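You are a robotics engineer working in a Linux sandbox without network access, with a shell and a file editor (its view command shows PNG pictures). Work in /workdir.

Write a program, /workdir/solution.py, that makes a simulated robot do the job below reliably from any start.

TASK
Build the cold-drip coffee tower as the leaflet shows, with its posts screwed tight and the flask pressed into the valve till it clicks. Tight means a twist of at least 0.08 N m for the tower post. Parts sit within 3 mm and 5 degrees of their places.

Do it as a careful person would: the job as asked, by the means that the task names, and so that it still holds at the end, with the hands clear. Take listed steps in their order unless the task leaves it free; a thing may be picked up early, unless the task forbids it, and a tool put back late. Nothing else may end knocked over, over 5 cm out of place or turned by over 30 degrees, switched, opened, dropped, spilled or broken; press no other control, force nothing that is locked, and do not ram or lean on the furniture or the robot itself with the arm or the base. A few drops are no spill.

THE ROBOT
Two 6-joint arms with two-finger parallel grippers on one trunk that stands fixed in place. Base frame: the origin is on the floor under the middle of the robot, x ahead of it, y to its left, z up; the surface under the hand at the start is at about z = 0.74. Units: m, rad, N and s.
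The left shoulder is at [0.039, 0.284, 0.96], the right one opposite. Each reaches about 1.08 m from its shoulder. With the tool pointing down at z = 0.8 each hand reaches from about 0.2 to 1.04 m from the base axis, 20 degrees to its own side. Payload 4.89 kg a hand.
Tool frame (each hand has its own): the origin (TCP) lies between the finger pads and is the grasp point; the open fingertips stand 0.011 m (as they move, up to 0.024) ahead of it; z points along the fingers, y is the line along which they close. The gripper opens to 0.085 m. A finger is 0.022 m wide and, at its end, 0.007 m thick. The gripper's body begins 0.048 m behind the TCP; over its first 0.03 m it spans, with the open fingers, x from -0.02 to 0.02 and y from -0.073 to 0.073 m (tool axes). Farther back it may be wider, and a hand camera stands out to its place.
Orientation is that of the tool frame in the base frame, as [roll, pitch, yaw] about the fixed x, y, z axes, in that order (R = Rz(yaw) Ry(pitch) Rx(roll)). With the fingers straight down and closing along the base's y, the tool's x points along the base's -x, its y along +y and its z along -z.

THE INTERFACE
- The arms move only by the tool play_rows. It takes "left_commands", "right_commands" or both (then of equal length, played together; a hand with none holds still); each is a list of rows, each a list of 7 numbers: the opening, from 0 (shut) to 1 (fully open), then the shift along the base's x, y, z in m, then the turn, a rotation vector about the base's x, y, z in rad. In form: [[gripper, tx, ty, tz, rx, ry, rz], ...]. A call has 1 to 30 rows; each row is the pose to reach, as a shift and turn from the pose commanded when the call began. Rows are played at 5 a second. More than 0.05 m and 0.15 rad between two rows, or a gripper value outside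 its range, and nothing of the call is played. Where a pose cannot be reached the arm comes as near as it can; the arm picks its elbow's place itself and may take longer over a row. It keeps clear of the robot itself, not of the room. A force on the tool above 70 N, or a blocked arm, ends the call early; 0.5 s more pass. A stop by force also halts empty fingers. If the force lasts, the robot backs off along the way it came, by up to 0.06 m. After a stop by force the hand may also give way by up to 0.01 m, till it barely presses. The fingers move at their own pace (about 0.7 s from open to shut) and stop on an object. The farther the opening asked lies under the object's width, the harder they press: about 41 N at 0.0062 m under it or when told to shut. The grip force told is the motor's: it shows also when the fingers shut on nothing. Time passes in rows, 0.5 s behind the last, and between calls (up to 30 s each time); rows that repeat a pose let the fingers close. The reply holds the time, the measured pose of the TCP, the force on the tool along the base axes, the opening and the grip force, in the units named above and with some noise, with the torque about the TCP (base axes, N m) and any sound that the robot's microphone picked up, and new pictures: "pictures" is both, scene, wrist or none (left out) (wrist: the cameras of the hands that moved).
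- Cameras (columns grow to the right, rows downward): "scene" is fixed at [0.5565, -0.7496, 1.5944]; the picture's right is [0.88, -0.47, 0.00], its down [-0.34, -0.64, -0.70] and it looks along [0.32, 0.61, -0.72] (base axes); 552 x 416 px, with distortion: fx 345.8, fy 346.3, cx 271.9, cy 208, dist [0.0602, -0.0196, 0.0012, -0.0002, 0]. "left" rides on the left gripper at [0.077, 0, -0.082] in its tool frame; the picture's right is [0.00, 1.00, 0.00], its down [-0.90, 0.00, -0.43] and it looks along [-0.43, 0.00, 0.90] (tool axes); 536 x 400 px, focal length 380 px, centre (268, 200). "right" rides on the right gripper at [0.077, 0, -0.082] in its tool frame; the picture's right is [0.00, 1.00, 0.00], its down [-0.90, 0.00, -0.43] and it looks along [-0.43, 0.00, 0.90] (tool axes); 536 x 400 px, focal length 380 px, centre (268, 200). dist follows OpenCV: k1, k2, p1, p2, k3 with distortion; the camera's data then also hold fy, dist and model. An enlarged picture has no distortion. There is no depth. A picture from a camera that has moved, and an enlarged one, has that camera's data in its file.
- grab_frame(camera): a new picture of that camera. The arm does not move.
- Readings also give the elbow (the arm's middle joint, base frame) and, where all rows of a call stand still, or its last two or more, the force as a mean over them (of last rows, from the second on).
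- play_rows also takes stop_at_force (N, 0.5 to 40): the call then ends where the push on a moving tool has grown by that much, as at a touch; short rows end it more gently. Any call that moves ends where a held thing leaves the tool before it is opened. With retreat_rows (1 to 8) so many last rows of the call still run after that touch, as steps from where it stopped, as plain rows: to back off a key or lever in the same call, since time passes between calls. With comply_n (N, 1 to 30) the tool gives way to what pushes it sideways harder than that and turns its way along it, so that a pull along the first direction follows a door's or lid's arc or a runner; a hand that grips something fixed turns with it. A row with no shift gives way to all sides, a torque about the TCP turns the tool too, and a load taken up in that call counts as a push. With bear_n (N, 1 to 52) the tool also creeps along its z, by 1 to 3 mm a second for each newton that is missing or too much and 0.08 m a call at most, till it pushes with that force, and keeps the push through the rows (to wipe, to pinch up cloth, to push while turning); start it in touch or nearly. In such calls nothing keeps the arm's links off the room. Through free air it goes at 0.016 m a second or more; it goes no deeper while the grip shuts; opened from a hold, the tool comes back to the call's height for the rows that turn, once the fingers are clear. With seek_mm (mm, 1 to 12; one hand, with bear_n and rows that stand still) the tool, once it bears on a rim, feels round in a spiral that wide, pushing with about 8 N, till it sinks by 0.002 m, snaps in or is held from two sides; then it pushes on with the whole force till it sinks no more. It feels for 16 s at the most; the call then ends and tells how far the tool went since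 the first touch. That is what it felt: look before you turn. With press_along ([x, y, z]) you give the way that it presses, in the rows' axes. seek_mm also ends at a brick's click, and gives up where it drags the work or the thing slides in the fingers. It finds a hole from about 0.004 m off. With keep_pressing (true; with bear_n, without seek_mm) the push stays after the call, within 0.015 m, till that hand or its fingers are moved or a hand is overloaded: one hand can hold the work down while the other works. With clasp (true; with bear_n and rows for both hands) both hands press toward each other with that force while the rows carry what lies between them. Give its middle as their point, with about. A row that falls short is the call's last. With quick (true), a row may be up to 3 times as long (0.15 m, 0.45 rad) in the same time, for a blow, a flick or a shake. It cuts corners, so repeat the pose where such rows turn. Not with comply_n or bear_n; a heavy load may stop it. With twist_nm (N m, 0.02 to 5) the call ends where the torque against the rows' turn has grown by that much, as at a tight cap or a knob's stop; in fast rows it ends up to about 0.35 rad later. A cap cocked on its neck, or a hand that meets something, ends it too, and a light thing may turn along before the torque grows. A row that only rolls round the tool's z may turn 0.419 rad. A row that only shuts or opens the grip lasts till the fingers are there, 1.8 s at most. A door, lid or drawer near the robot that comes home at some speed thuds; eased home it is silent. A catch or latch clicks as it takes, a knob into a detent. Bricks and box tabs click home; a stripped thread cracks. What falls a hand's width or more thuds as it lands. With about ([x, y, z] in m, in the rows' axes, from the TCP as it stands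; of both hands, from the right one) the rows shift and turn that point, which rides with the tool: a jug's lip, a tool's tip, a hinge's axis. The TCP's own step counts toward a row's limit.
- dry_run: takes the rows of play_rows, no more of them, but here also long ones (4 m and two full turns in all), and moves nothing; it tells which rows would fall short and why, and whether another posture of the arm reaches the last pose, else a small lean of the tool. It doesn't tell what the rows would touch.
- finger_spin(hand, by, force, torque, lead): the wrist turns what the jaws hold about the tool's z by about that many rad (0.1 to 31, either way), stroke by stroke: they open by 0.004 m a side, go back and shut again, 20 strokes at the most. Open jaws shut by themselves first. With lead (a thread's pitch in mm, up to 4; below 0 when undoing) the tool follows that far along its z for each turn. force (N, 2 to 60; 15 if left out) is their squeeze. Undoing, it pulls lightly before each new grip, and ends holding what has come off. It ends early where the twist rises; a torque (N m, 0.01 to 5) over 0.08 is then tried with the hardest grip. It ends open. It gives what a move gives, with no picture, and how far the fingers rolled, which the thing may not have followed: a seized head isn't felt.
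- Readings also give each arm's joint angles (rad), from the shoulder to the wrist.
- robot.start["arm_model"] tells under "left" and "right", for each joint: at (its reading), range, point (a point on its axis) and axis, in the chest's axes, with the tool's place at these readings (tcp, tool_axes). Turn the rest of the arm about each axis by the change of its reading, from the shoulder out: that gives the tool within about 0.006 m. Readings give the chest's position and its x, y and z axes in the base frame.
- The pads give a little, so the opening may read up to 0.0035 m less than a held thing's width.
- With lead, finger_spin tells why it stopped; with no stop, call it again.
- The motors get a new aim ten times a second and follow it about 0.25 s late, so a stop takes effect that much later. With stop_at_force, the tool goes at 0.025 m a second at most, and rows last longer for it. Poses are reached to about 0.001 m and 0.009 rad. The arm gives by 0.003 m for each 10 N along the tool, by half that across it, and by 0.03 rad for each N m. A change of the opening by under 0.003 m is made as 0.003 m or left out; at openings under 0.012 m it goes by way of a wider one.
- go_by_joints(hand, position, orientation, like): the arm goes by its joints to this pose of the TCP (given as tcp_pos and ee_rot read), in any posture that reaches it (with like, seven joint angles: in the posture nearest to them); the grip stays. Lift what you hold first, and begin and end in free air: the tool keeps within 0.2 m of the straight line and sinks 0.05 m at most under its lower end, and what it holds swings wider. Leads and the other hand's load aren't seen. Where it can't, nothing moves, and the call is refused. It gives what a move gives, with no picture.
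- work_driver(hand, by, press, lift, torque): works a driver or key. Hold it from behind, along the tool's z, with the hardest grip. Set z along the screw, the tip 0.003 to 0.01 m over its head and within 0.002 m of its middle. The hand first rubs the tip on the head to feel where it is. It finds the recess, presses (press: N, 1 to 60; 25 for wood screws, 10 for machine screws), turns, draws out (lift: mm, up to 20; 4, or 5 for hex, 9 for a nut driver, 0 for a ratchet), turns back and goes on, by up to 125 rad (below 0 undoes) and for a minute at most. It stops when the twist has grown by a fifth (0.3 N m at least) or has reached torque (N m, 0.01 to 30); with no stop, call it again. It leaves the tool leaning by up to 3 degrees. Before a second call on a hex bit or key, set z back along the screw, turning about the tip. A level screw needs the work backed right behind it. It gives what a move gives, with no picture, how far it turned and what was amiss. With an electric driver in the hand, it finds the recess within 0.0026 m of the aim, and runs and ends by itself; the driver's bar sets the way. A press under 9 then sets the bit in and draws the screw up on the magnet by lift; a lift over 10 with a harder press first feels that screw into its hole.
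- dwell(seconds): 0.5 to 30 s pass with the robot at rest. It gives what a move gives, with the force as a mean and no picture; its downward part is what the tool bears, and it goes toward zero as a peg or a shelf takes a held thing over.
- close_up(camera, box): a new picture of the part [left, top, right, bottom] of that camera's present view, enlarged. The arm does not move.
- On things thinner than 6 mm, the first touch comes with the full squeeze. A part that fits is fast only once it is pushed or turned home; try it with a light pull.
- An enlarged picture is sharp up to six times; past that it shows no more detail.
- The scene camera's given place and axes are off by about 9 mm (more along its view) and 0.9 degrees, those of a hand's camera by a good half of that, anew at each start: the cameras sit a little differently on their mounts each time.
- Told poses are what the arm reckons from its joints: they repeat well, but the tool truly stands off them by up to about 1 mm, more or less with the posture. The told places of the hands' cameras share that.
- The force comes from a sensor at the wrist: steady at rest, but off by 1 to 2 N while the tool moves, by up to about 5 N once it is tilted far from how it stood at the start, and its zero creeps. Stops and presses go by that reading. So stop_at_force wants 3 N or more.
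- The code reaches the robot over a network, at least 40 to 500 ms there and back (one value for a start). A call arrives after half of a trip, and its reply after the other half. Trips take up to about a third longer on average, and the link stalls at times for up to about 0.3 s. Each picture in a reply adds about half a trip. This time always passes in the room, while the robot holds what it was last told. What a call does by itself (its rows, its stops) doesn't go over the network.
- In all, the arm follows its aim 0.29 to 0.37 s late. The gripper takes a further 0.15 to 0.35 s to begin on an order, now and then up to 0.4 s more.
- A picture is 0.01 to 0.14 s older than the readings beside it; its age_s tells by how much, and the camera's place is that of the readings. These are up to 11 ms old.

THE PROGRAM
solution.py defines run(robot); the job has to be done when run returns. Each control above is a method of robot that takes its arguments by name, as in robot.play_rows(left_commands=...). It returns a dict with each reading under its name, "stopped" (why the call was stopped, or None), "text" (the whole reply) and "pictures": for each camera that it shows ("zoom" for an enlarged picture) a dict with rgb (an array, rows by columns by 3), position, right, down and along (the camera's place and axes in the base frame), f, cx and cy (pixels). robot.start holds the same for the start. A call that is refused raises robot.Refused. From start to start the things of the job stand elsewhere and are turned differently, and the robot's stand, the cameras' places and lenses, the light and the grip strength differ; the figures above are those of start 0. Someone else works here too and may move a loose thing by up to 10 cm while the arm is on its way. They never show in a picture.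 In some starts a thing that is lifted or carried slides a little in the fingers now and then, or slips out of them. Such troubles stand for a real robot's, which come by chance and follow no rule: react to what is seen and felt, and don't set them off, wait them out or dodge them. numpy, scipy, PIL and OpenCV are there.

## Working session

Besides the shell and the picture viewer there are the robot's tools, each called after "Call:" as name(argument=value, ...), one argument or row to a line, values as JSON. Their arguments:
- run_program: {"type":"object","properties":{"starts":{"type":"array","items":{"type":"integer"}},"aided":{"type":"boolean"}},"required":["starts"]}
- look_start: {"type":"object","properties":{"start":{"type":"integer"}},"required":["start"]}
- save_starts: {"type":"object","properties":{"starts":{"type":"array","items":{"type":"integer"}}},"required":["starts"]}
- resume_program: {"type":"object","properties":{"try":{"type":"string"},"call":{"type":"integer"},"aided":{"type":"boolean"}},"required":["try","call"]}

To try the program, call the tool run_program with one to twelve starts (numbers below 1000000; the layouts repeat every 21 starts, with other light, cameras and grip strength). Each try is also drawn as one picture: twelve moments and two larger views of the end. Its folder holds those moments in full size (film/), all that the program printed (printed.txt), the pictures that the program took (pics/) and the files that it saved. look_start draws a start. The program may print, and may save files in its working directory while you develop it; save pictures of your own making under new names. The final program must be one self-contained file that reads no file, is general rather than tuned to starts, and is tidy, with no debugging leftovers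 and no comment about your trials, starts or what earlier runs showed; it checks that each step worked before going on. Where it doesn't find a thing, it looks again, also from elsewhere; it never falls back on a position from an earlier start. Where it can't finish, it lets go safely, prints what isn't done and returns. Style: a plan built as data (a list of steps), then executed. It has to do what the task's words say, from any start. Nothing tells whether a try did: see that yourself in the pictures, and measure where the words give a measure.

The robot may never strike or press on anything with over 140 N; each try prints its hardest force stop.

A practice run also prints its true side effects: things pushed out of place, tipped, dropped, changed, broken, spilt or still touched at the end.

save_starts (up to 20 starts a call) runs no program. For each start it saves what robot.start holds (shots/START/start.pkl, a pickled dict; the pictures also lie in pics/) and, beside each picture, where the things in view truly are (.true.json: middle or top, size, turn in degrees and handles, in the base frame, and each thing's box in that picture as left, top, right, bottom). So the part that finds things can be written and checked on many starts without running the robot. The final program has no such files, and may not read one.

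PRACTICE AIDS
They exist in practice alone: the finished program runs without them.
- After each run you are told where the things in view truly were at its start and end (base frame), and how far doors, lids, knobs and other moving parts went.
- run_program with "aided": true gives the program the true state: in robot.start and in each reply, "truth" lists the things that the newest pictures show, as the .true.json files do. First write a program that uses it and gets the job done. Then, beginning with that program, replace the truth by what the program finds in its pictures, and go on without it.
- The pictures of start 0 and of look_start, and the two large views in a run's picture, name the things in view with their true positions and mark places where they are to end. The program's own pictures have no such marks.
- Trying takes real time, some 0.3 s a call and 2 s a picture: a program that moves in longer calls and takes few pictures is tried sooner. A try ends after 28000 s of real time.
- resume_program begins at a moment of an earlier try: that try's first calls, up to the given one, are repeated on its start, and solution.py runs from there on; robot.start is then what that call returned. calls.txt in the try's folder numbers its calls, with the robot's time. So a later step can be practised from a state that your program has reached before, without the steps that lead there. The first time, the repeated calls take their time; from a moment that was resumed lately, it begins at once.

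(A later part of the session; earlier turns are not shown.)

Call:
run_program(
  starts=[15,16,18,19,35,10,13,38,22,23],
  aided=true,
)

```text
start 15: the program ran to its end; ended at 2717 s after 1102 calls; force stops 0; side effects: none; picture: runs/029_start15/film.png
truly, at the start (base frame, m): weighted tower base middle [0.723, -0.133, 0.752], turned 177.0 degrees; brass finial middle [0.805, 0.006, 0.751], turned -129.0 degrees; brass finial middle [0.89, -0.465, 0.751], turned -6.0 degrees; brass finial middle [0.701, -0.621, 0.751], turned -103.0 degrees; large cup holder middle [0.674, 0.161, 0.747], turned -96.0 degrees; small cup holder middle [0.663, 0.374, 0.747], turned 13.0 degrees; glass carafe middle [0.941, -0.238, 0.79], turned -96.0 degrees; china funnel middle [0.691, -0.362, 0.751], turned 16.0 degrees; grounds cup middle [0.624, -0.486, 0.789], turned 6.0 degrees; drip spreader middle [0.969, -0.069, 0.762], turned -122.0 degrees; drip valve middle [0.725, -0.453, 0.766], turned 97.0 degrees; flask lid middle [0.711, -0.534, 0.75], turned 75.0 degrees; tower post middle [0.864, 0.262, 0.894], turned -60.0 degrees; tower post middle [0.892, 0.214, 0.894], turned -60.0 degrees; tower post middle [0.92, 0.167, 0.894], turned -60.0 degrees; water flask middle [0.847, -0.352, 0.808], turned -78.0 degrees
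truly, at the end (base frame, m): weighted tower base middle [0.666, -0.081, 0.752], turned 178.0 degrees; brass finial middle [0.603, -0.042, 1.053], turned -140.0 degrees; brass finial middle [0.731, -0.046, 1.053], turned 23.0 degrees; brass finial middle [0.663, -0.155, 1.053], turned -59.0 degrees; large cup holder middle [0.682, -0.073, 0.899], turned -62.0 degrees; small cup holder middle [0.682, -0.073, 1.034], turned -62.0 degrees; glass carafe middle [0.666, -0.081, 0.808], turned -101.0 degrees; china funnel middle [0.708, -0.187, 0.761], turned -87.0 degrees; grounds cup middle [0.667, -0.081, 0.937], turned 42.0 degrees; drip spreader middle [0.666, -0.082, 0.983], turned -120.0 degrees; drip valve middle [0.666, -0.081, 1.043], turned 126.0 degrees; flask lid middle [0.666, -0.082, 1.176], turned 113.0 degrees; tower post middle [0.603, -0.042, 0.905], turned 8.0 degrees; tower post middle [0.731, -0.046, 0.905], turned -76.0 degrees; tower post middle [0.663, -0.155, 0.905], turned -90.0 degrees; water flask middle [0.666, -0.081, 1.112], turned -58.0 degrees
stand the third post in its hole: the post slipped out of the fingers
stand the third post in its hole: no room for the left hand
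stand the third post in its hole: the post does not go into its place
put the carafe in the recess: the carafe is stuck

start 16: the program ran to its end; ended at 1423 s after 480 calls; force stops 0; side effects: none; picture: runs/029_start16/film.png
truly, at the start (base frame, m): weighted tower base middle [0.812, -0.027, 0.752], turned 86.0 degrees; brass finial middle [0.992, -0.355, 0.751], turned -95.0 degrees; brass finial middle [0.953, -0.094, 0.751], turned -136.0 degrees; brass finial middle [0.657, -0.107, 0.751], turned 146.0 degrees; large cup holder middle [0.703, 0.189, 0.747], turned 88.0 degrees; small cup holder middle [0.763, 0.418, 0.747], turned 78.0 degrees; glass carafe middle [0.787, -0.195, 0.79], turned 95.0 degrees; china funnel middle [0.681, -0.329, 0.751], turned 95.0 degrees; grounds cup middle [0.669, -0.412, 0.789], turned 110.0 degrees; drip spreader middle [0.65, 0.061, 0.762], turned 76.0 degrees; drip valve middle [0.877, -0.207, 0.766], turned 33.0 degrees; flask lid middle [0.738, -0.547, 0.75], turned 116.0 degrees; tower post middle [0.911, 0.293, 0.894], turned -65.0 degrees; tower post middle [0.934, 0.243, 0.894], turned -65.0 degrees; tower post middle [0.957, 0.193, 0.894], turned -65.0 degrees; water flask middle [0.891, -0.488, 0.781], turned -171.0 degrees
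truly, at the end (base frame, m): weighted tower base middle [0.71, -0.026, 0.752], turned 83.0 degrees; brass finial middle [0.637, -0.017, 1.053], turned -71.0 degrees; brass finial middle [0.739, -0.094, 1.053], turned -128.0 degrees; brass finial middle [0.755, 0.033, 1.053], turned 154.0 degrees; large cup holder middle [0.692, -0.024, 0.899], turned 83.0 degrees; small cup holder middle [0.692, -0.024, 1.034], turned 83.0 degrees; glass carafe middle [0.711, -0.026, 0.808], turned 106.0 degrees; grounds cup middle [0.711, -0.025, 0.937], turned 142.0 degrees; drip spreader middle [0.711, -0.026, 0.983], turned 70.0 degrees; drip valve middle [0.71, -0.026, 1.043], turned 46.0 degrees; flask lid middle [0.71, -0.025, 1.176], turned 158.0 degrees; tower post middle [0.739, -0.094, 0.905], turned -90.0 degrees; tower post middle [0.637, -0.017, 0.905], turned -90.0 degrees; tower post middle [0.755, 0.033, 0.905], turned -78.0 degrees; water flask middle [0.71, -0.026, 1.112], turned -163.0 degrees

start 18: the program ran to its end; ended at 1443 s after 537 calls; force stops 0; side effects: none; picture: runs/029_start18/film.png
truly, at the start (base frame, m): weighted tower base middle [0.723, -0.005, 0.752], turned -180.0 degrees; brass finial middle [0.588, -0.286, 0.751], turned 163.0 degrees; brass finial middle [0.868, -0.241, 0.751], turned -115.0 degrees; brass finial middle [0.925, -0.165, 0.751], turned 174.0 degrees; large cup holder middle [0.773, 0.234, 0.747], turned -122.0 degrees; small cup holder middle [0.725, 0.457, 0.747], turned 101.0 degrees; glass carafe middle [0.651, -0.2, 0.79], turned 17.0 degrees; china funnel middle [0.742, -0.302, 0.751], turned -125.0 degrees; grounds cup middle [0.581, -0.438, 0.789], turned 91.0 degrees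; drip spreader middle [0.771, -0.151, 0.762], turned -118.0 degrees; drip valve middle [0.913, -0.117, 0.766], turned -96.0 degrees; flask lid middle [0.899, -0.389, 0.75], turned -62.0 degrees; tower post middle [0.95, 0.33, 0.894], turned -83.0 degrees; tower post middle [0.957, 0.276, 0.894], turned -83.0 degrees; tower post middle [0.964, 0.221, 0.894], turned -83.0 degrees; water flask middle [0.67, -0.404, 0.808], turned -90.0 degrees
truly, at the end (base frame, m): weighted tower base middle [0.706, -0.009, 0.752], turned -180.0 degrees; brass finial middle [0.642, 0.028, 1.053], turned -171.0 degrees; brass finial middle [0.706, -0.083, 1.053], turned -93.0 degrees; brass finial middle [0.77, 0.028, 1.053], turned -162.0 degrees; large cup holder middle [0.706, -0.028, 0.899], turned -180.0 degrees; small cup holder middle [0.69, 0.0, 1.034], turned 60.0 degrees; glass carafe middle [0.707, -0.009, 0.808], turned 32.0 degrees; china funnel middle [0.706, -0.009, 0.861], turned -100.0 degrees; grounds cup middle [0.707, -0.01, 0.937], turned 129.0 degrees; drip spreader middle [0.706, -0.01, 0.983], turned -109.0 degrees; drip valve middle [0.705, -0.009, 1.043], turned -85.0 degrees; flask lid middle [0.706, -0.009, 1.176], turned -35.0 degrees; tower post middle [0.77, 0.028, 0.905], turned -110.0 degrees; tower post middle [0.706, -0.083, 0.905], turned -100.0 degrees; tower post middle [0.642, 0.027, 0.905], turned -100.0 degrees; water flask middle [0.705, -0.009, 1.112], turned -60.0 degrees
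put the small holder on the posts: the small holder slipped out of the fingers
cap the third post: the fingers did not close on the finial

start 19: the program ran to its end; ended at 1426 s after 552 calls; force stops 0; side effects: none; picture: runs/029_start19/film.png
truly, at the start (base frame, m): weighted tower base middle [0.782, 0.026, 0.752], turned -90.0 degrees; brass finial middle [0.807, -0.37, 0.751], turned -48.0 degrees; brass finial middle [0.696, -0.236, 0.751], turned -42.0 degrees; brass finial middle [0.697, -0.28, 0.751], turned -169.0 degrees; large cup holder middle [0.773, 0.233, 0.747], turned -95.0 degrees; small cup holder middle [0.685, 0.471, 0.747], turned 26.0 degrees; glass carafe middle [0.572, -0.124, 0.79], turned 24.0 degrees; china funnel middle [0.611, -0.314, 0.751], turned -46.0 degrees; grounds cup middle [0.653, -0.418, 0.789], turned -107.0 degrees; drip spreader middle [0.944, 0.01, 0.762], turned 104.0 degrees; drip valve middle [0.63, -0.032, 0.766], turned 37.0 degrees; flask lid middle [0.688, -0.126, 0.75], turned 172.0 degrees; tower post middle [0.907, 0.342, 0.894], turned -73.0 degrees; tower post middle [0.924, 0.289, 0.894], turned -73.0 degrees; tower post middle [0.94, 0.237, 0.894], turned -73.0 degrees; water flask middle [0.793, -0.184, 0.781], turned -169.0 degrees
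truly, at the end (base frame, m): weighted tower base middle [0.684, 0.024, 0.752], turned -96.0 degrees; brass finial middle [0.654, 0.092, 1.053], turned 91.0 degrees; brass finial middle [0.758, 0.016, 1.053], turned -19.0 degrees; brass finial middle [0.641, -0.036, 1.053], turned -160.0 degrees; large cup holder middle [0.702, 0.022, 0.899], turned -96.0 degrees; small cup holder middle [0.677, 0.041, 1.034], turned 24.0 degrees; glass carafe middle [0.684, 0.025, 0.808], turned 35.0 degrees; grounds cup middle [0.684, 0.025, 0.937], turned -69.0 degrees; drip spreader middle [0.684, 0.024, 0.983], turned 93.0 degrees; drip valve middle [0.684, 0.024, 1.043], turned 42.0 degrees; tower post middle [0.758, 0.016, 0.905], turned -102.0 degrees; tower post middle [0.641, -0.036, 0.905], turned -93.0 degrees
put the carafe in the recess: the carafe slipped out of the fingers
lay the spreader in the cup: the spreader slipped out of the fingers

start 35: the program ran to its end; ended at 639 s after 204 calls; force stops 0; side effects: none; picture: runs/029_start35/film.png
truly, at the start (base frame, m): weighted tower base middle [0.944, 0.017, 0.752], turned -91.0 degrees; brass finial middle [0.657, 0.001, 0.751], turned 58.0 degrees; brass finial middle [0.635, -0.176, 0.751], turned -134.0 degrees; brass finial middle [0.884, -0.132, 0.751], turned -29.0 degrees; large cup holder middle [0.649, 0.232, 0.747], turned -92.0 degrees; small cup holder middle [0.684, 0.441, 0.747], turned 124.0 degrees; glass carafe middle [0.696, 0.083, 0.79], turned -90.0 degrees; china funnel middle [0.674, -0.083, 0.751], turned 111.0 degrees; grounds cup middle [0.726, -0.171, 0.789], turned 93.0 degrees; drip spreader middle [0.956, -0.285, 0.762], turned 165.0 degrees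; drip valve middle [0.661, -0.296, 0.766], turned -43.0 degrees; flask lid middle [0.852, -0.218, 0.75], turned 79.0 degrees; tower post middle [0.874, 0.391, 0.894], turned -104.0 degrees; tower post middle [0.861, 0.337, 0.894], turned -104.0 degrees; tower post middle [0.847, 0.284, 0.894], turned -104.0 degrees; water flask middle [0.771, -0.419, 0.808], turned -121.0 degrees
truly, at the end (base frame, m): weighted tower base middle [0.944, 0.017, 0.752], turned -91.0 degrees; brass finial middle [0.635, -0.176, 0.751], turned -134.0 degrees; brass finial middle [0.884, -0.132, 0.751], turned -29.0 degrees; china funnel middle [0.761, -0.275, 0.751], turned 84.0 degrees; grounds cup middle [0.726, -0.171, 0.789], turned 93.0 degrees; drip valve middle [0.661, -0.296, 0.766], turned -43.0 degrees; flask lid middle [0.852, -0.218, 0.75], turned 79.0 degrees; water flask middle [0.771, -0.419, 0.808], turned -121.0 degrees
set the base in its place: the fingers did not close on the funnel
set the base in its place: the fingers did not find the recess
set the base in its place: the fingers did not find the recess
set the base in its place: the fingers did not find the recess
set the base in its place: the fingers did not find the recess
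set the base in its place: the fingers did not find the recess
set the base in its place: the fingers did not find the recess
not done: set the base in its place; stand the first post in its hole; screw the first post tight; stand the second post in its hole; screw the second post tight; stand the third post in its hole; screw the third post tight; put the carafe in the recess; put the funnel on the carafe; slide the large holder down the posts; put the cup in the large holder; lay the spreader in the cup; put the small holder on the posts; cap the first post; cap the second post; cap the third post; put the valve in the small holder; press the flask into the valve till it clicks; put the lid on the flask; move the hands clear

start 10: the program ran to its end; ended at 2652 s after 1308 calls; force stops 0; side effects: none; picture: runs/029_start10/film.png
truly, at the start (base frame, m): weighted tower base middle [0.878, -0.028, 0.752], turned -6.0 degrees; brass finial middle [0.745, -0.139, 0.751], turned -47.0 degrees; brass finial middle [0.739, -0.451, 0.751], turned -3.0 degrees; brass finial middle [0.717, -0.015, 0.751], turned 105.0 degrees; large cup holder middle [0.693, 0.173, 0.747], turned -93.0 degrees; small cup holder middle [0.694, 0.441, 0.747], turned -69.0 degrees; glass carafe middle [0.636, -0.315, 0.79], turned 149.0 degrees; china funnel middle [0.875, -0.23, 0.751], turned -89.0 degrees; grounds cup middle [0.672, -0.183, 0.789], turned 26.0 degrees; drip spreader middle [0.894, -0.384, 0.762], turned 32.0 degrees; drip valve middle [0.593, -0.17, 0.766], turned -59.0 degrees; flask lid middle [0.662, -0.437, 0.75], turned -154.0 degrees; tower post middle [0.862, 0.366, 0.894], turned -65.0 degrees; tower post middle [0.885, 0.316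, 0.894], turned -65.0 degrees; tower post middle [0.909, 0.267, 0.894], turned -65.0 degrees; water flask middle [0.779, -0.338, 0.808], turned -104.0 degrees
truly, at the end (base frame, m): weighted tower base middle [0.704, -0.023, 0.752], turned 7.0 degrees; brass finial middle [0.694, 0.05, 1.053], turned -80.0 degrees; brass finial middle [0.645, -0.068, 1.053], turned 31.0 degrees; brass finial middle [0.772, -0.052, 1.053], turned 124.0 degrees; large cup holder middle [0.721, -0.03, 0.899], turned -113.0 degrees; small cup holder middle [0.721, -0.031, 1.034], turned -113.0 degrees; glass carafe middle [0.704, -0.024, 0.808], turned 178.0 degrees; china funnel middle [0.704, -0.023, 0.861], turned -77.0 degrees; grounds cup middle [0.704, -0.023, 0.937], turned 152.0 degrees; drip spreader middle [0.705, -0.023, 0.983], turned 60.0 degrees; drip valve middle [0.703, -0.023, 1.043], turned -50.0 degrees; flask lid middle [0.704, -0.022, 1.176], turned -117.0 degrees; tower post middle [0.694, 0.05, 0.905], turned -88.0 degrees; tower post middle [0.772, -0.052, 0.905], turned -88.0 degrees; tower post middle [0.645, -0.068, 0.905], turned -91.0 degrees; water flask middle [0.703, -0.023, 1.112], turned -82.0 degrees
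put the cup in the large holder: the tower is not where it was
put the cup in the large holder: the cup does not go into its place

start 13: the program ran to its end; ended at 1354 s after 515 calls; force stops 0; side effects: none; picture: runs/029_start13/film.png
truly, at the start (base frame, m): weighted tower base middle [0.844, -0.135, 0.752], turned -104.0 degrees; brass finial middle [0.598, -0.155, 0.751], turned 50.0 degrees; brass finial middle [0.907, -0.504, 0.751], turned -179.0 degrees; brass finial middle [0.672, -0.211, 0.751], turned -93.0 degrees; large cup holder middle [0.659, 0.126, 0.747], turned 10.0 degrees; small cup holder middle [0.749, 0.329, 0.747], turned 37.0 degrees; glass carafe middle [0.651, -0.075, 0.79], turned -22.0 degrees; china funnel middle [0.773, -0.505, 0.751], turned -44.0 degrees; grounds cup middle [0.656, -0.498, 0.789], turned -140.0 degrees; drip spreader middle [0.65, -0.37, 0.762], turned 50.0 degrees; drip valve middle [0.669, -0.271, 0.766], turned -7.0 degrees; flask lid middle [0.75, -0.349, 0.75], turned -118.0 degrees; tower post middle [0.85, 0.146, 0.894], turned -88.0 degrees; tower post middle [0.852, 0.091, 0.894], turned -88.0 degrees; tower post middle [0.854, 0.036, 0.894], turned -88.0 degrees; water flask middle [0.866, -0.377, 0.808], turned -59.0 degrees
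truly, at the end (base frame, m): weighted tower base middle [0.69, -0.055, 0.752], turned -104.0 degrees; brass finial middle [0.671, 0.016, 1.053], turned 61.0 degrees; brass finial middle [0.639, -0.108, 1.053], turned -148.0 degrees; brass finial middle [0.762, -0.074, 1.053], turned -83.0 degrees; large cup holder middle [0.686, -0.037, 0.899], turned 15.0 degrees; small cup holder middle [0.686, -0.037, 1.034], turned 15.0 degrees; glass carafe middle [0.691, -0.055, 0.808], turned -16.0 degrees; china funnel middle [0.691, -0.056, 0.861], turned -8.0 degrees; grounds cup middle [0.691, -0.055, 0.937], turned -101.0 degrees; drip spreader middle [0.69, -0.055, 0.983], turned 78.0 degrees; drip valve middle [0.69, -0.055, 1.043], turned 11.0 degrees; flask lid middle [0.691, -0.055, 1.176], turned -94.0 degrees; tower post middle [0.671, 0.016, 0.905], turned -106.0 degrees; tower post middle [0.762, -0.074, 0.905], turned -96.0 degrees; tower post middle [0.639, -0.108, 0.905], turned -98.0 degrees; water flask middle [0.69, -0.055, 1.112], turned -34.0 degrees

start 38: the program ran to its end; ended at 1399 s after 502 calls; force stops 0; side effects: none; picture: runs/029_start38/film.png
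truly, at the start (base frame, m): weighted tower base middle [0.751, 0.098, 0.752], turned -86.0 degrees; brass finial middle [0.945, 0.151, 0.751], turned 29.0 degrees; brass finial middle [0.882, 0.092, 0.751], turned 3.0 degrees; brass finial middle [0.835, -0.232, 0.751], turned 87.0 degrees; large cup holder middle [0.69, 0.357, 0.747], turned -85.0 degrees; small cup holder middle [0.789, 0.6, 0.747], turned -110.0 degrees; glass carafe middle [0.706, -0.171, 0.79], turned 143.0 degrees; china funnel middle [0.591, 0.164, 0.751], turned 155.0 degrees; grounds cup middle [0.611, -0.3, 0.789], turned 176.0 degrees; drip spreader middle [0.847, -0.081, 0.762], turned -83.0 degrees; drip valve middle [0.903, -0.237, 0.766], turned -68.0 degrees; flask lid middle [0.951, 0.041, 0.75], turned -173.0 degrees; tower post middle [0.845, 0.394, 0.894], turned -71.0 degrees; tower post middle [0.863, 0.342, 0.894], turned -71.0 degrees; tower post middle [0.88, 0.29, 0.894], turned -71.0 degrees; water flask middle [0.718, -0.299, 0.808], turned -65.0 degrees
truly, at the end (base frame, m): weighted tower base middle [0.673, 0.035, 0.752], turned -89.0 degrees; brass finial middle [0.637, -0.031, 1.053], turned -40.0 degrees; brass finial middle [0.635, 0.098, 1.053], turned -4.0 degrees; brass finial middle [0.747, 0.036, 1.053], turned 118.0 degrees; large cup holder middle [0.692, 0.035, 0.899], turned -89.0 degrees; small cup holder middle [0.664, 0.019, 1.034], turned 151.0 degrees; glass carafe middle [0.673, 0.034, 0.808], turned 158.0 degrees; china funnel middle [0.677, 0.034, 0.867], turned -176.0 degrees; grounds cup middle [0.673, 0.035, 0.937], turned -155.0 degrees; drip spreader middle [0.673, 0.036, 0.983], turned -70.0 degrees; drip valve middle [0.673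, 0.034, 1.043], turned -46.0 degrees; flask lid middle [0.673, 0.035, 1.176], turned 173.0 degrees; tower post middle [0.637, -0.03, 0.905], turned -106.0 degrees; tower post middle [0.635, 0.098, 0.905], turned -94.0 degrees; tower post middle [0.747, 0.036, 0.905], turned -91.0 degrees; water flask middle [0.673, 0.034, 1.112], turned -37.0 degrees

start 22: the program ran to its end; ended at 1621 s after 619 calls; force stops 0; side effects: none; picture: runs/029_start22/film.png
truly, at the start (base frame, m): weighted tower base middle [0.798, 0.078, 0.752], turned 96.0 degrees; brass finial middle [0.744, -0.295, 0.751], turned -103.0 degrees; brass finial middle [0.937, -0.277, 0.751], turned 40.0 degrees; brass finial middle [0.826, -0.346, 0.751], turned -35.0 degrees; large cup holder middle [0.739, 0.299, 0.747], turned -90.0 degrees; small cup holder middle [0.809, 0.649, 0.747], turned -7.0 degrees; glass carafe middle [0.863, -0.083, 0.79], turned 84.0 degrees; china funnel middle [0.694, -0.144, 0.751], turned 137.0 degrees; grounds cup middle [0.742, -0.382, 0.789], turned 58.0 degrees; drip spreader middle [0.647, 0.082, 0.762], turned -7.0 degrees; drip valve middle [1.041, 0.069, 0.766], turned 29.0 degrees; flask lid middle [0.973, -0.11, 0.75], turned -127.0 degrees; tower post middle [0.891, 0.45, 0.894], turned -56.0 degrees; tower post middle [0.922, 0.405, 0.894], turned -56.0 degrees; tower post middle [0.953, 0.359, 0.894], turned -56.0 degrees; water flask middle [0.825, -0.203, 0.808], turned -71.0 degrees
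truly, at the end (base frame, m): weighted tower base middle [0.713, -0.019, 0.752], turned 92.0 degrees; brass finial middle [0.639, -0.022, 1.053], turned -78.0 degrees; brass finial middle [0.752, -0.082, 1.053], turned 54.0 degrees; brass finial middle [0.747, 0.046, 1.053], turned -6.0 degrees; large cup holder middle [0.723, -0.035, 0.899], turned -148.0 degrees; small cup holder middle [0.721, -0.003, 1.034], turned -28.0 degrees; glass carafe middle [0.712, -0.019, 0.808], turned 91.0 degrees; china funnel middle [0.714, -0.016, 0.867], turned 154.0 degrees; grounds cup middle [0.713, -0.02, 0.937], turned 88.0 degrees; drip spreader middle [0.712, -0.019, 0.983], turned -13.0 degrees; drip valve middle [0.713, -0.019, 1.043], turned 16.0 degrees; flask lid middle [0.713, -0.018, 1.176], turned -118.0 degrees; tower post middle [0.752, -0.082, 0.905], turned -92.0 degrees; tower post middle [0.639, -0.022, 0.905], turned -90.0 degrees; water flask middle [0.713, -0.019, 1.112], turned -59.0 degrees

start 23: the program ran to its end; ended at 1441 s after 470 calls; force stops 0; side effects: none; picture: runs/029_start23/film.png
truly, at the start (base frame, m): weighted tower base middle [0.786, -0.041, 0.752], turned 176.0 degrees; brass finial middle [0.916, 0.072, 0.751], turned -172.0 degrees; brass finial middle [0.63, -0.06, 0.751], turned 66.0 degrees; brass finial middle [0.741, -0.499, 0.751], turned -53.0 degrees; large cup holder middle [0.658, 0.165, 0.747], turned -97.0 degrees; small cup holder middle [0.661, 0.373, 0.747], turned 112.0 degrees; glass carafe middle [0.63, -0.229, 0.79], turned -68.0 degrees; china funnel middle [0.737, -0.237, 0.751], turned 117.0 degrees; grounds cup middle [0.624, -0.423, 0.789], turned 159.0 degrees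; drip spreader middle [0.839, -0.41, 0.762], turned 155.0 degrees; drip valve middle [0.747, -0.336, 0.766], turned 42.0 degrees; flask lid middle [0.93, -0.467, 0.75], turned 85.0 degrees; tower post middle [0.941, 0.255, 0.894], turned -124.0 degrees; tower post middle [0.911, 0.209, 0.894], turned -124.0 degrees; tower post middle [0.88, 0.163, 0.894], turned -124.0 degrees; water flask middle [0.943, -0.271, 0.781], turned -44.0 degrees
truly, at the end (base frame, m): weighted tower base middle [0.706, -0.02, 0.752], turned 176.0 degrees; brass finial middle [0.773, 0.012, 1.053], turned -177.0 degrees; brass finial middle [0.7, -0.094, 1.053], turned 63.0 degrees; brass finial middle [0.644, 0.022, 1.053], turned -7.0 degrees; large cup holder middle [0.722, -0.012, 0.899], turned -64.0 degrees; small cup holder middle [0.691, -0.01, 1.034], turned 55.0 degrees; glass carafe middle [0.705, -0.021, 0.808], turned -54.0 degrees; china funnel middle [0.704, -0.021, 0.861], turned 134.0 degrees; grounds cup middle [0.705, -0.02, 0.937], turned -163.0 degrees; drip spreader middle [0.705, -0.021, 0.983], turned -173.0 degrees; drip valve middle [0.706, -0.02, 1.043], turned 68.0 degrees; flask lid middle [0.706, -0.019, 1.176], turned 115.0 degrees; tower post middle [0.772, 0.012, 0.905], turned -147.0 degrees; tower post middle [0.7, -0.094, 0.905], turned -144.0 degrees; tower post middle [0.645, 0.021, 0.905], turned -132.0 degrees; water flask middle [0.706, -0.02, 1.112], turned -49.0 degrees
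```

```bash
cd /workdir; for s in 38 22 15; do echo "#### $s"; awk '/== step 9 /{p=1} /== step 11 /{p=0} p' runs/029_start$s/log.txt | cut -c1-200 | head -34; done
```

```text
#### 38
180/42 == step 9 put the funnel on the carafe t 708.60 cpu 71 MB 290
180/42 take funnel left tilt 0.00 under
183/43 locate funnel [0.6 -0.3 -0.0] tilt 0.00 0.98 0.98 merit 0.98
186/43   width 53.60 force [-0.7 0.0 -0.1]
187/44     true-est *funne [ 0.5  1.2 -0. ] t0
187/44   stands 0.97 [0.0 0.2 -0.0] 0.97 0.97 0.26 0.16 0.37
190/45     true-est *funne [ 0.3  0.5 -0.3] t1
190/45   hold 0.80
190/45   tower [0.4 0.7] 0.06 support 0.67 438
190/45   bearer [0.2 0.2] merit 0.44 80
194/46     true-est *funne [ 0.4  1.1 -0.2] t1
194/46   hold 0.76
194/46   tower [-0.3 -0.6] 0.18 support 0.69 490
194/46   bearer [0.2 0.1] merit 0.54 100
198/46   lower False [0.3 -0.2 16.4] push [-0.1 0.1 0.0] Tz -0.02
200/46   lower False [0.1 -0.2 7.7] push [-0.2 -0.1 0.2] Tz -0.01
202/46   lower True [-0.1 -0.3 -0.6] push [-0.4 -0.0 3.0] Tz -0.01
206/47 confirm funnel [0.3 0.6 -0.0] merit 0.88 0.92 49
206/47 == step 10 slide the large holder down the posts t 772.50 cpu 73 MB 290
206/47 take large holder left tilt 25.00 under
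208/48 locate large holder [-0.1 -0.0 -0.0] tilt 0.00 0.99 1.00 merit 1.00
211/48   width 28.00 force [0.7 0.7 0.7]
212/49     true-est *large [0.5 0.5 0. ] t0
212/49   stands 0.74 [-0.3 0.2 0.1] 0.74 0.67 0.22 0.29 0.33
215/50     true-est *large [ 0.3 -0.5 -0.1] t0
215/50   hold 0.92
215/50   tower [31.8 -1.4] 0.31 support 0.06 31
215/50   bearer [0.1 0.4] merit 0.00 5
219/50   lower False [0.6 0.0 167.5] push [-0.1 -0.2 0.4] Tz -0.06
221/50   lower False [0.2 0.2 127.4] push [-0.3 -0.4 0.3] Tz -0.07
223/50   lower False [0.1 0.2 87.8] push [-0.1 0.2 0.3] Tz -0.11
225/50   lower False [-0.1 0.2 47.4] push [-0.3 -0.3 0.4] Tz -0.10
227/50   lower False [-0.0 0.3 8.2] push [-0.2 -0.3 0.3] Tz -0.07
229/50   lower True [-0.3 -0.1 0.3] push [-0.2 0.1 3.2] Tz -0.12
#### 22
202/48 == step 9 put the funnel on the carafe t 789.90 cpu 85 MB 284
202/48 take funnel right tilt 0.00 under
204/49 locate funnel [-0.7 1.3 -0.0] tilt 0.00 1.00 1.00 merit 1.00
207/49   width 53.80 force [0.8 0.1 2.1]
208/50     true-est *funne [-0.2 -0.4 -0. ] t0
208/50   stands 0.99 [-0.5 0.3 -0.0] 0.99 0.26 0.99 0.10 0.34
211/51     true-est *funne [-0.5 -0.3  0.1] t0
211/51   hold 0.85
211/51   tower [-0.0 0.1] -0.05 support 0.63 427
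211/51   bearer [0.7 0.2] merit 0.56 81
215/52     true-est *funne [-0.4 -0.9  0.2] t0
215/52   hold 0.91
215/52   tower [-0.0 0.1] -0.01 support 0.60 449
215/52   bearer [0.3 0.4] merit 0.59 94
219/52   lower False [-0.5 -0.6 16.9] push [0.8 -0.8 -0.1] Tz 0.03
221/52   lower False [-0.5 -0.3 8.5] push [0.1 0.3 0.4] Tz 0.04
223/52   lower True [-0.3 -0.5 -0.5] push [0.9 -0.0 2.5] Tz 0.03
227/53 confirm funnel [-0.1 -0.6 -0.0] merit 0.98 1.00 52
227/53 == step 10 slide the large holder down the posts t 846.30 cpu 88 MB 284
227/53 take large holder left tilt 25.00 under
230/54 locate large holder [-0.4 -0.2 -0.0] tilt 0.00 0.99 0.99 merit 0.99
233/54   width 28.20 force [0.2 -0.3 -1.6]
234/55     true-est *large [ 0.8  0.1 -0. ] t0
234/55   stands 0.93 [-0.2 -0.3 0.1] 0.93 0.93 0.93 0.34 0.15
237/56     true-est *large [ 0.4 -0.7  0.2] t0
237/56   hold 0.80
237/56   tower [0.0 0.0] 0.00 support 0.00 0
237/56   bearer [0.0 0.0] merit 0.00 0
241/56   lower False [0.6 -0.0 167.8] push [-0.3 -0.2 0.1] Tz -0.02
243/56   lower False [0.4 -0.1 127.7] push [-0.1 -0.0 0.5] Tz -0.03
245/56   lower False [0.4 -0.2 87.5] push [-0.2 -0.1 0.2] Tz -0.01
247/56   lower False [0.5 -0.3 47.3] push [0.0 0.0 0.3] Tz 0.00
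249/56   lower False [0.4 -0.2 7.8] push [-0.4 -0.0 0.3] Tz -0.01
251/56   lower True [0.5 -0.3 -0.1] push [0.0 -0.3 2.7] Tz 0.00
#### 15
785/90 == step 9 put the funnel on the carafe t 1982.40 cpu 136 MB 291
785/90 take funnel right tilt 0.00 under
788/91 locate funnel [-0.3 0.1 -0.0] tilt 0.00 0.86 0.86 merit 0.86
791/91   width 53.60 force [0.9 0.4 0.3]
792/92     true-est *funne [ 0.1  0.4 -0. ] t0
792/92   stands 0.96 [-0.4 -0.1 -0.0] 0.96 0.55 0.25 0.23 0.29
795/93     true-est *funne [-0.2  0.6  0.2] t0
795/93   hold 0.72
795/93   tower [-0.6 0.1] 0.00 support 0.66 438
795/93   bearer [0.5 -0.4] merit 0.53 82
799/94     true-est *funne [-0.7  0.9  0.3] t0
799/94   hold 0.79
799/94   tower [0.4 -0.1] -0.03 support 0.63 489
799/94   bearer [0.5 -0.3] merit 0.58 104
803/94   lower False [0.9 0.2 15.4] push [-0.1 -0.2 -0.3] Tz 0.00
805/94   lower False [1.0 -0.3 7.6] push [-0.3 -0.3 0.0] Tz -0.01
807/94   lower True [1.0 0.0 -0.5] push [-0.7 0.1 2.6] Tz 0.00
811/95 confirm funnel [1.3 -0.1 -0.0] merit 0.84 0.86 50
811/95 == step 10 slide the large holder down the posts t 2045.50 cpu 138 MB 291
811/95 take large holder left tilt 25.00 under
814/96 locate large holder [-0.8 0.0 0.0] tilt 0.00 0.90 0.90 merit 0.90
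817/96   width 28.10 force [1.5 -1.3 0.7]
818/97     true-est *large [ 0.8  0.2 -0. ] t0
818/97   stands 0.60 [-0.2 0.4 0.1] 0.60 0.27 0.14 0.21 0.17
821/98     true-est *large [-0.2  0.3 -0.3] t0
821/98   hold 0.88
821/98   tower [0.0 0.0] 0.00 support 0.00 0
821/98   bearer [0.0 0.0] merit 0.00 0
825/98   lower False [-0.2 -0.1 168.5] push [-0.0 0.1 0.7] Tz -0.04
827/98   lower False [-0.3 -0.1 128.9] push [0.1 -0.1 0.8] Tz -0.05
829/98   lower False [-0.4 -0.2 88.9] push [0.0 0.0 1.1] Tz -0.03
831/98   lower False [-0.7 -0.0 48.6] push [0.3 -0.3 0.8] Tz -0.07
833/98   lower False [-0.4 -0.2 8.7] push [-0.0 0.3 0.7] Tz -0.04
835/98   lower True [-0.7 -0.3 0.4] push [-0.2 -0.2 3.9] Tz -0.03
```

```bash
cd /workdir; cat > v/track.py <<'E'
import sys,glob,pickle
d,name=sys.argv[1:3]; last=None
for f in sorted(glob.glob('runs/%s/view*.pkl'%d)):
    v=pickle.load(open(f,'rb')); t=[(x['centre'],x['yaw'],x['tilt']) for x in v['truth'] or [] if name in x['name']]
    if t and (last is None or max(abs(a-b) for a,b in zip(t[0][0],last[0][0]))>0.0015 or abs(t[0][2]-last[0][2])>1): print(f[-7:-4],t); last=t
    elif t: print(f[-7:-4],end=' ')
E
for s in 38 22 15; do echo "## $s"; python3 v/track.py 029_start$s funnel; echo; done; for s in 16 19; do python3 v/track.py 029_start$s funnel | tail -2; echo; done
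```

```text
## 38
001 [([0.591, 0.164, 0.751], 155.0, 0)]
002 003 004 005 006 007 008 009 010 011 012 013 014 015 016 017 018 019 020 021 022 023 024 025 026 027 028 029 030 031 032 033 034 035 036 037 038 039 040 041 042 043 044 045 [([0.673, 0.035, 1.076], 147.0, 1)]
046 [([0.674, 0.036, 0.918], 147.0, 1)]
047 [([0.673, 0.035, 0.861], 147.0, 0)]
048 049 050 051 052 053 054 055 [([0.677, 0.034, 0.867], -176.0, 16)]
056 057 058 059 060 061 062 063 064 065 066 067 068 069 070 071 072 073 074 075 076 077 078 079 080 081 082 083 084 085 086 087 088 
## 22
001 [([0.694, -0.144, 0.751], 137.0, 0)]
002 003 004 005 006 007 008 009 010 011 012 013 014 015 016 017 018 019 020 021 022 023 [([0.699, -0.214, 0.783], 132.0, 0)]
024 [([0.7, -0.214, 0.751], 133.0, 0)]
025 026 027 028 029 030 031 032 033 034 035 036 037 038 039 040 041 042 043 044 045 046 047 048 049 050 051 [([0.711, -0.02, 1.077], 147.0, 0)]
052 [([0.712, -0.02, 0.919], 147.0, 0)]
053 [([0.713, -0.02, 0.861], 147.0, 0)]
054 055 056 057 058 059 060 061 062 [([0.714, -0.016, 0.867], 154.0, 16)]
063 064 065 066 067 068 069 070 071 072 073 074 075 076 077 078 079 080 081 082 083 084 085 086 087 088 089 090 091 092 093 094 095 096 
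## 15
001 [([0.691, -0.362, 0.751], 16.0, 0)]
002 003 004 005 006 007 008 009 010 011 012 013 014 015 016 017 018 019 020 021 022 023 024 025 026 027 028 029 030 031 032 033 034 035 036 037 038 039 040 041 042 043 044 045 046 047 048 [([0.711, -0.362, 0.751], 20.0, 0)]
049 050 051 052 053 054 055 056 057 058 059 060 061 062 063 064 065 066 067 068 069 070 071 072 073 074 075 076 077 078 079 080 081 082 083 084 085 086 087 088 089 090 091 092 093 [([0.667, -0.081, 1.076], 46.0, 0)]
094 [([0.667, -0.081, 0.918], 46.0, 0)]
095 [([0.667, -0.081, 0.861], 45.0, 0)]
096 097 098 099 100 101 102 103 [([0.708, -0.187, 0.761], -87.0, 45)]
104 105 106 107 108 109 110 111 112 113 114 115 116 117 118 119 120 121 122 123 124 125 126 127 128 129 130 131 132 133 134 135 136 
054 055 056 057 058 059 060 061 062 063 064 065 066 067 068 069 [([0.711, -0.026, 0.861], 104.0, 0)]
070 071 072 073 074 075 076 077 078 079 080 081 082 083 084 085 086 087 088 089 090 091 092 093 
057 [([0.684, 0.024, 0.861], -13.0, 0)]
058 059 060 061 062 063 064 065 066 067 068 069 070 071 072 073 074 075 076 077 078 079 080 081 082 083 084 085 086 087 088 089 090 091 092 093 094 095 096 097 098 099 100 101 102 103 104 105 
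```

```bash
cd /workdir; for p in "38 5[345]" "22 6[012]" "15 10[123]"; do set -- $p; echo "#### $1"; grep -E "^[0-9]+/$2 " runs/029_start$1/log.txt | cut -c1-170 | head -24; done
```

```text
#### 38
240/53     true-est *cup [ 0.6 -0.8  0. ] t0
240/53   stands 0.60 [0.2 -0.0 0.0] 0.60 0.62 0.56 0.25 0.33
243/54     true-est *cup [ 0.7 -0.6  0. ] t0
243/54   hold 0.61
243/54   tower [-0.1 0.1] -0.07 support 0.81 298
243/54   bearer [0.2 -0.0] merit 1.00 22
247/54   lower False [-0.3 1.2 68.3] push [0.1 -0.1 0.2] Tz 0.01
249/54   lower False [-0.8 0.8 27.7] push [-0.1 -0.2 0.1] Tz 0.00
251/54   lower False [-0.5 1.1 8.4] push [0.0 0.2 0.2] Tz 0.00
253/54   lower True [0.2 1.1 0.3] push [-0.1 0.2 1.7] Tz 0.00
255/54   lower True [0.1 1.1 0.3] push [-0.1 0.2 1.7] Tz 0.01
257/54   lower True [0.1 1.1 0.3] push [-0.0 0.3 1.8] Tz 0.00
259/54   lower True [0.1 1.1 0.3] push [-0.0 0.3 1.8] Tz 0.00
261/54   lower True [0.1 1.1 0.3] push [0.0 0.3 1.8] Tz 0.01
263/54   lower True [0.1 1.1 0.3] push [-0.0 0.3 1.8] Tz 0.00
265/54   lower True [0.1 1.1 0.3] push [-0.0 0.3 1.8] Tz 0.01
267/54   lower True [0.1 1.1 0.3] push [-0.0 0.3 1.9] Tz 0.01
269/54   lower True [0.1 1.1 0.3] push [0.0 0.3 1.9] Tz 0.00
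271/54   lower True [0.1 1.1 0.3] push [0.0 0.3 1.9] Tz 0.01
273/54   lower True [0.1 1.1 0.3] push [-0.0 0.3 1.9] Tz 0.02
275/54   lower True [0.1 1.1 0.3] push [-0.0 0.3 1.9] Tz 0.02
277/54   lower True [0.1 1.1 0.3] push [-0.1 0.3 1.9] Tz 0.00
279/54   lower True [0.1 1.1 0.3] push [-0.1 0.3 1.9] Tz 0.00
281/54   lower True [0.1 1.1 0.3] push [-0.1 0.3 1.9] Tz 0.01
#### 22
265/60     true-est *cup [ 0.9 -0.2 -0.3] t1
265/60   hold 0.66
265/60   tower [0.0 -0.3] -0.12 support 0.80 277
265/60   bearer [0.2 -0.6] merit 0.96 23
269/60   lower False [-0.0 0.3 68.5] push [-0.9 0.2 -0.8] Tz 0.05
271/60   lower False [0.2 0.2 28.2] push [-0.6 0.2 -1.2] Tz 0.03
273/60   lower False [-0.0 0.3 8.1] push [-1.1 0.7 -1.0] Tz 0.04
276/60   lower True [-0.5 0.4 0.2] push [-0.0 0.5 1.6] Tz 0.04
278/60   lower True [-0.5 0.4 0.2] push [-0.1 0.5 1.7] Tz 0.04
280/60   lower True [-0.5 0.4 0.2] push [-0.1 0.5 1.6] Tz 0.03
282/60   lower True [-0.5 0.4 0.2] push [-0.2 0.5 1.7] Tz 0.03
284/60   lower True [-0.6 0.4 0.2] push [-0.1 0.4 1.7] Tz 0.03
286/60   lower True [-0.6 0.4 0.2] push [-0.2 0.5 1.7] Tz 0.03
288/60   lower True [-0.6 0.4 0.2] push [-0.2 0.5 1.7] Tz 0.03
290/60   lower True [-0.6 0.4 0.2] push [-0.2 0.6 1.7] Tz 0.03
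292/60   lower True [-0.6 0.4 0.2] push [-0.2 0.5 1.8] Tz 0.02
294/60   lower True [-0.7 0.4 0.2] push [-0.2 0.5 1.8] Tz 0.02
296/60   lower True [-0.7 0.4 0.2] push [-0.2 0.5 1.8] Tz 0.03
298/60   lower True [-0.7 0.4 0.2] push [-0.2 0.5 1.8] Tz 0.03
300/60   lower True [-0.7 0.4 0.2] push [-0.2 0.5 1.9] Tz 0.03
302/60   lower True [-0.7 0.4 0.2] push [-0.2 0.5 1.8] Tz 0.02
304/60   lower True [-0.7 0.4 0.2] push [-0.3 0.5 1.9] Tz 0.03
306/60   lower True [-0.7 0.4 0.2] push [-0.2 0.5 1.8] Tz 0.03
308/60   lower True [-0.8 0.3 0.2] push [-0.2 0.5 1.8] Tz 0.03
#### 15
846/101     true-est *cup [-0.  -0.5 -0. ] t0
846/101   stands 0.50 [0.6 0.1 -0.0] 0.50 0.50 0.29 0.25 0.29
849/102     true-est *cup [ 0.  -1.2  0. ] t0
849/102   hold 0.74
849/102   tower [-0.6 0.1] 0.09 support 0.78 286
849/102   bearer [0.1 0.2] merit 0.90 24
853/102   lower False [-0.5 -0.7 68.2] push [1.010 0.500 0.890] Tz 0.00
855/102   lower False [-0.4 -0.4 28.2] push [1.2 -0.0 0.1] Tz -0.01
857/102   lower True [-0.0 -0.7 16.1] push [0.4 0.0 -0.6] Tz -0.02
859/102   lower False [-0.1 -0.7 7.8] push [0.8 0.0 -0.0] Tz -0.02
861/102   lower True [0.3 -0.4 0.2] push [1.1 0.9 1.9] Tz 0.00
864/102   lower True [0.3 -0.4 0.2] push [1.0 0.9 2.0] Tz -0.01
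867/102   lower True [0.3 -0.4 0.2] push [1.0 0.9 1.9] Tz 0.00
870/102   lower True [0.3 -0.4 0.2] push [1.0 0.9 1.9] Tz 0.00
873/102   lower True [0.3 -0.4 0.2] push [1.0 0.9 1.9] Tz -0.01
876/102   lower True [0.3 -0.4 0.2] push [1.0 0.9 1.9] Tz 0.00
879/102   lower True [0.5 0.1 0.2] push [1.0 0.8 1.9] Tz 0.00
882/102   lower True [0.5 0.1 0.2] push [1.0 0.9 1.9] Tz 0.00
885/102   lower True [0.5 0.1 0.2] push [1.0 1.0 1.9] Tz 0.00
888/102   lower True [0.7 0.4 0.4] push [0.7 0.5 1.7] Tz -0.01
890/102   lower True [0.6 0.4 0.4] push [0.9 0.9 1.8] Tz 0.00
893/102   lower True [0.6 0.4 0.4] push [1.0 0.9 1.8] Tz 0.00
896/102   lower True [0.8 0.7 0.4] push [1.0 1.0 1.8] Tz 0.00
899/102   lower True [0.8 0.6 0.4] push [0.5 1.0 2.0] Tz 0.01
```

```bash
cd /workdir; grep -v '^ ' runs/029_start38/trace.txt | awk '$1>=250 && $1<=257 || $1>=290 && $1<=312' | cut -c1-230; grep -E "^[0-9]+/5[456] " runs/029_start38/log.txt | tail -16 | cut -c1-200; for s in 15 16 18 19 10 13 38 22 23; do echo -n "$s: "; grep -c 'lower True' runs/029_start$s/log.txt; done
```

```text
250 t877 r play_r 5 [  0.    0.  -19.7] p [672.1  35.2 990.3] F [ 0.  -0.3 -1.6] T [0.06, -0.02, 0.0] w54.9 
251 t879 r play_r 3 [-0. -0. -0.] p [672.2  35.3 990.5] F [ 0.1  0.2 -1.3] T [-0.01, 0.01, 0.0] w54.9 
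252 t881 r play_r 7 [  0.    0.  -13.4] p [672.7  35.3 982.4] F [-0.1  0.1  0.6] T [-0.06, 0.03, 0.0] w54.9 {'stopped': "stopped in row 7 (right hand): the force on the tool changed by as much as was asked; the commanded pose now 
253 t883 r play_r 3 [-0. -0. -1.] p [672.7  35.3 982.4] F [ 0.   0.  -0.1] T [0.0, -0.01, 0.0] w54.9 
254 t884 r play_r 3 [ 0.   0.  -5.3] p [672.6  35.3 982.4] F [-0.3  0.   0.5] T [-0.05, -0.03, 0.01] w54.9 {'stopped': "stopped in row 3 (right hand): the force on the tool changed by as much as was asked; the commanded pose now l
255 t885 r play_r 3 [-0. -0. -1.] p [672.6  35.3 982.4] F [ 0.1  0.1 -0.1] T [-0.05, 0.02, 0.01] w54.9 
256 t886 r play_r 3 [ 0.   0.  -5.3] p [672.6  35.3 982.4] F [0.  0.3 0.7] T [-0.04, 0.01, 0.0] w54.9 {'stopped': "stopped in row 3 (right hand): the force on the tool changed by as much as was asked; the commanded pose now lies o
257 t888 r play_r 3 [-0. -0. -1.] p [672.6  35.3 982.4] F [0.4 0.1 0.1] T [-0.04, 0.05, 0.0] w54.9 
290 t933 r play_r 3 [ 0.   0.  -5.3] p [672.6  35.3 982.4] F [0.1 0.  0.9] T [-0.06, 0.03, 0.02] w54.9 {'stopped': "stopped in row 3 (right hand): the force on the tool changed by as much as was asked; the commanded pose now lies 
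291 t934 r play_r 3 [-0. -0. -1.] p [672.6  35.3 982.4] F [0.1 0.2 0.3] T [-0.07, 0.03, 0.01] w54.9 
292 t935 r play_r 3 [ 0.   0.  -5.3] p [672.6  35.3 982.4] F [0.  0.  0.8] T [-0.03, -0.02, 0.01] w54.9 {'stopped': "stopped in row 3 (right hand): the force on the tool changed by as much as was asked; the commanded pose now lies
293 t937 r play_r 3 [-0. -0. -1.] p [672.6  35.3 982.4] F [0.4 0.  0. ] T [0.0, 0.04, 0.01] w54.9 
294 t938 r play_r 3 [0. 0. 3.] p [672.7  35.4 983.7] F [ 0.2  0.  -1.6] T [0.0, 0.03, 0.0] w54.9 
295 t942 r play_r 14 [ 0.   0.  66.4] p [ 672.6   34.9 1050.8] F [ 0.4 -0.4 -1.5] T [0.05, 0.06, -0.01] w54.9 
296 t943 r play_r 1 [0. 0. 0.] p [ 672.7   35.  1050.6] F [ 0.3 -0.2 -1.5] T [0.03, 0.04, -0.01] w54.9 
297 t946 r play_r 2 [ 0.  -0.6 -0.2] p [ 672.1   34.6 1050.6] F [ 0.3 -0.1 -1.6] T [0.01, 0.05, 0.01] w54.9 
298 t947 r play_r 3 [ 0. -0. -0.] p [ 672.1   34.9 1050. ] F [ 0.1  0.1 -1.6] T [-0.02, 0.01, 0.01] w54.9 
299 t950 r play_r 11 [  0.   0. -40.] p [ 672.3   34.7 1010.1] F [-0.1 -0.1 -1.2] T [0.0, 0.0, 0.01] w54.9 
300 t952 r play_r 3 [-0. -0. -0.] p [ 672.3   34.7 1010.1] F [ 0.3  0.  -1.2] T [-0.01, 0.05, 0.02] w54.9 
301 t954 r play_r 6 [  0.   0. -20.] p [672.6  34.9 990.8] F [ 0.4 -0.4 -1.2] T [0.07, 0.06, 0.01] w54.9 
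302 t955 r play_r 3 [-0. -0. -0.] p [672.6  34.9 990.9] F [ 0.2 -0.2 -1.2] T [0.03, 0.03, 0.01] w54.9 
303 t957 r play_r 7 [  0.    0.  -13.8] p [672.5  34.5 982.3] F [ 0.1 -0.1  0.7] T [0.03, 0.0, 0.03] w54.9 {'stopped': "stopped in row 7 (right hand): the force on the tool changed by as much as was asked; the commanded pose now l
304 t958 r play_r 3 [-0. -0. -1.] p [672.5  34.5 982.3] F [ 0.2 -0.4  0.6] T [0.08, 0.01, 0.03] w54.9 
305 t960 r play_r 3 [0.  0.  0.7] p [672.5  34.5 982.3] F [ 0.  -0.4  0.5] T [0.08, 0.0, 0.03] w54.9 
306 t962 r play_r 2 [0. 0. 0.] p [672.5  34.5 982.2] F [ 0.  -0.3  0.1] T [0.04, 0.0, 0.03] w64.4 
307 t964 r play_r 9 [1.000e-01 2.000e-01 1.082e+02] p [ 672.3   34.6 1089.9] F [ 0.6 -0.3  0. ] T [0.04, 0.08, 0.02] w64.4 
308 t965 r play_r 1 [0. 0. 0.] p [ 672.3   34.7 1089.9] F [ 0.2 -0.6  0.3] T [0.07, 0.02, 0.01] w64.4 
309 t970 r play_r 17 [ 174.7 -115.9 -219.7] p [847.1 -81.5 870. ] F [ 0.  -0.2  0.1] T [0.03, -0.02, 0.01] w28.3 
310 t971 r play_r 1 [0. 0. 0.] p [846.9 -81.2 870.4] F [ 0.1 -0.1  0.3] T [0.02, 0.01, 0.0] w28.3 
311 t973 r play_r 2 [-0.3 -0.5 -0. ] p [846.9 -81.2 870.4] F [-0.3 -0.4  0.6] T [0.07, -0.05, 0.0] w28.3 
312 t977 r play_r 16 [  0.  -0. -80.] p [846.4 -81.3 790.4] F [0.5 0.  0.3] T [0.01, 0.06, 0.02] w28.3 
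285/54   lower True [0.1 1.1 0.3] push [-0.1 0.3 1.9] Tz 0.00
287/54   lower True [0.1 1.1 0.3] push [-0.1 0.2 1.9] Tz 0.01
289/54   lower True [0.1 1.1 0.3] push [-0.1 0.2 1.9] Tz 0.00
291/54   lower True [0.1 1.1 0.3] push [-0.0 0.2 1.9] Tz 0.01
293/54   lower True [0.1 1.1 0.3] push [-0.0 0.2 1.9] Tz 0.01
296/55     true-est *cup [ 0.9 -0.2  0.5] t0 funne [ 4.1 -0.6  5.5] t16
296/55   hold 0.63
296/55   tower [-0.1 -0.2] -0.05 support 0.79 360
296/55   bearer [0.3 0.3] merit 1.00 36
300/55   lower False [-0.7 -0.5 28.0] push [-0.0 0.3 0.4] Tz 0.02
302/55   lower False [-0.2 -0.3 8.8] push [-0.0 0.1 0.3] Tz 0.01
304/55   lower True [-0.3 -0.7 0.2] push [-0.2 0.1 2.0] Tz 0.03
308/56     true-est funne [ 4.2 -0.4  5.5] t16
308/56 confirm cup [-0.1 -0.1 -0.0] merit 0.66 0.52 161
308/56 == step 12 lay the spreader in the cup t 965.30 cpu 79 MB 290
308/56 take spreader right tilt 0.00 under
15: 139
16: 19
18: 30
19: 42
10: 235
13: 46
38: 42
22: 73
23: 18
```

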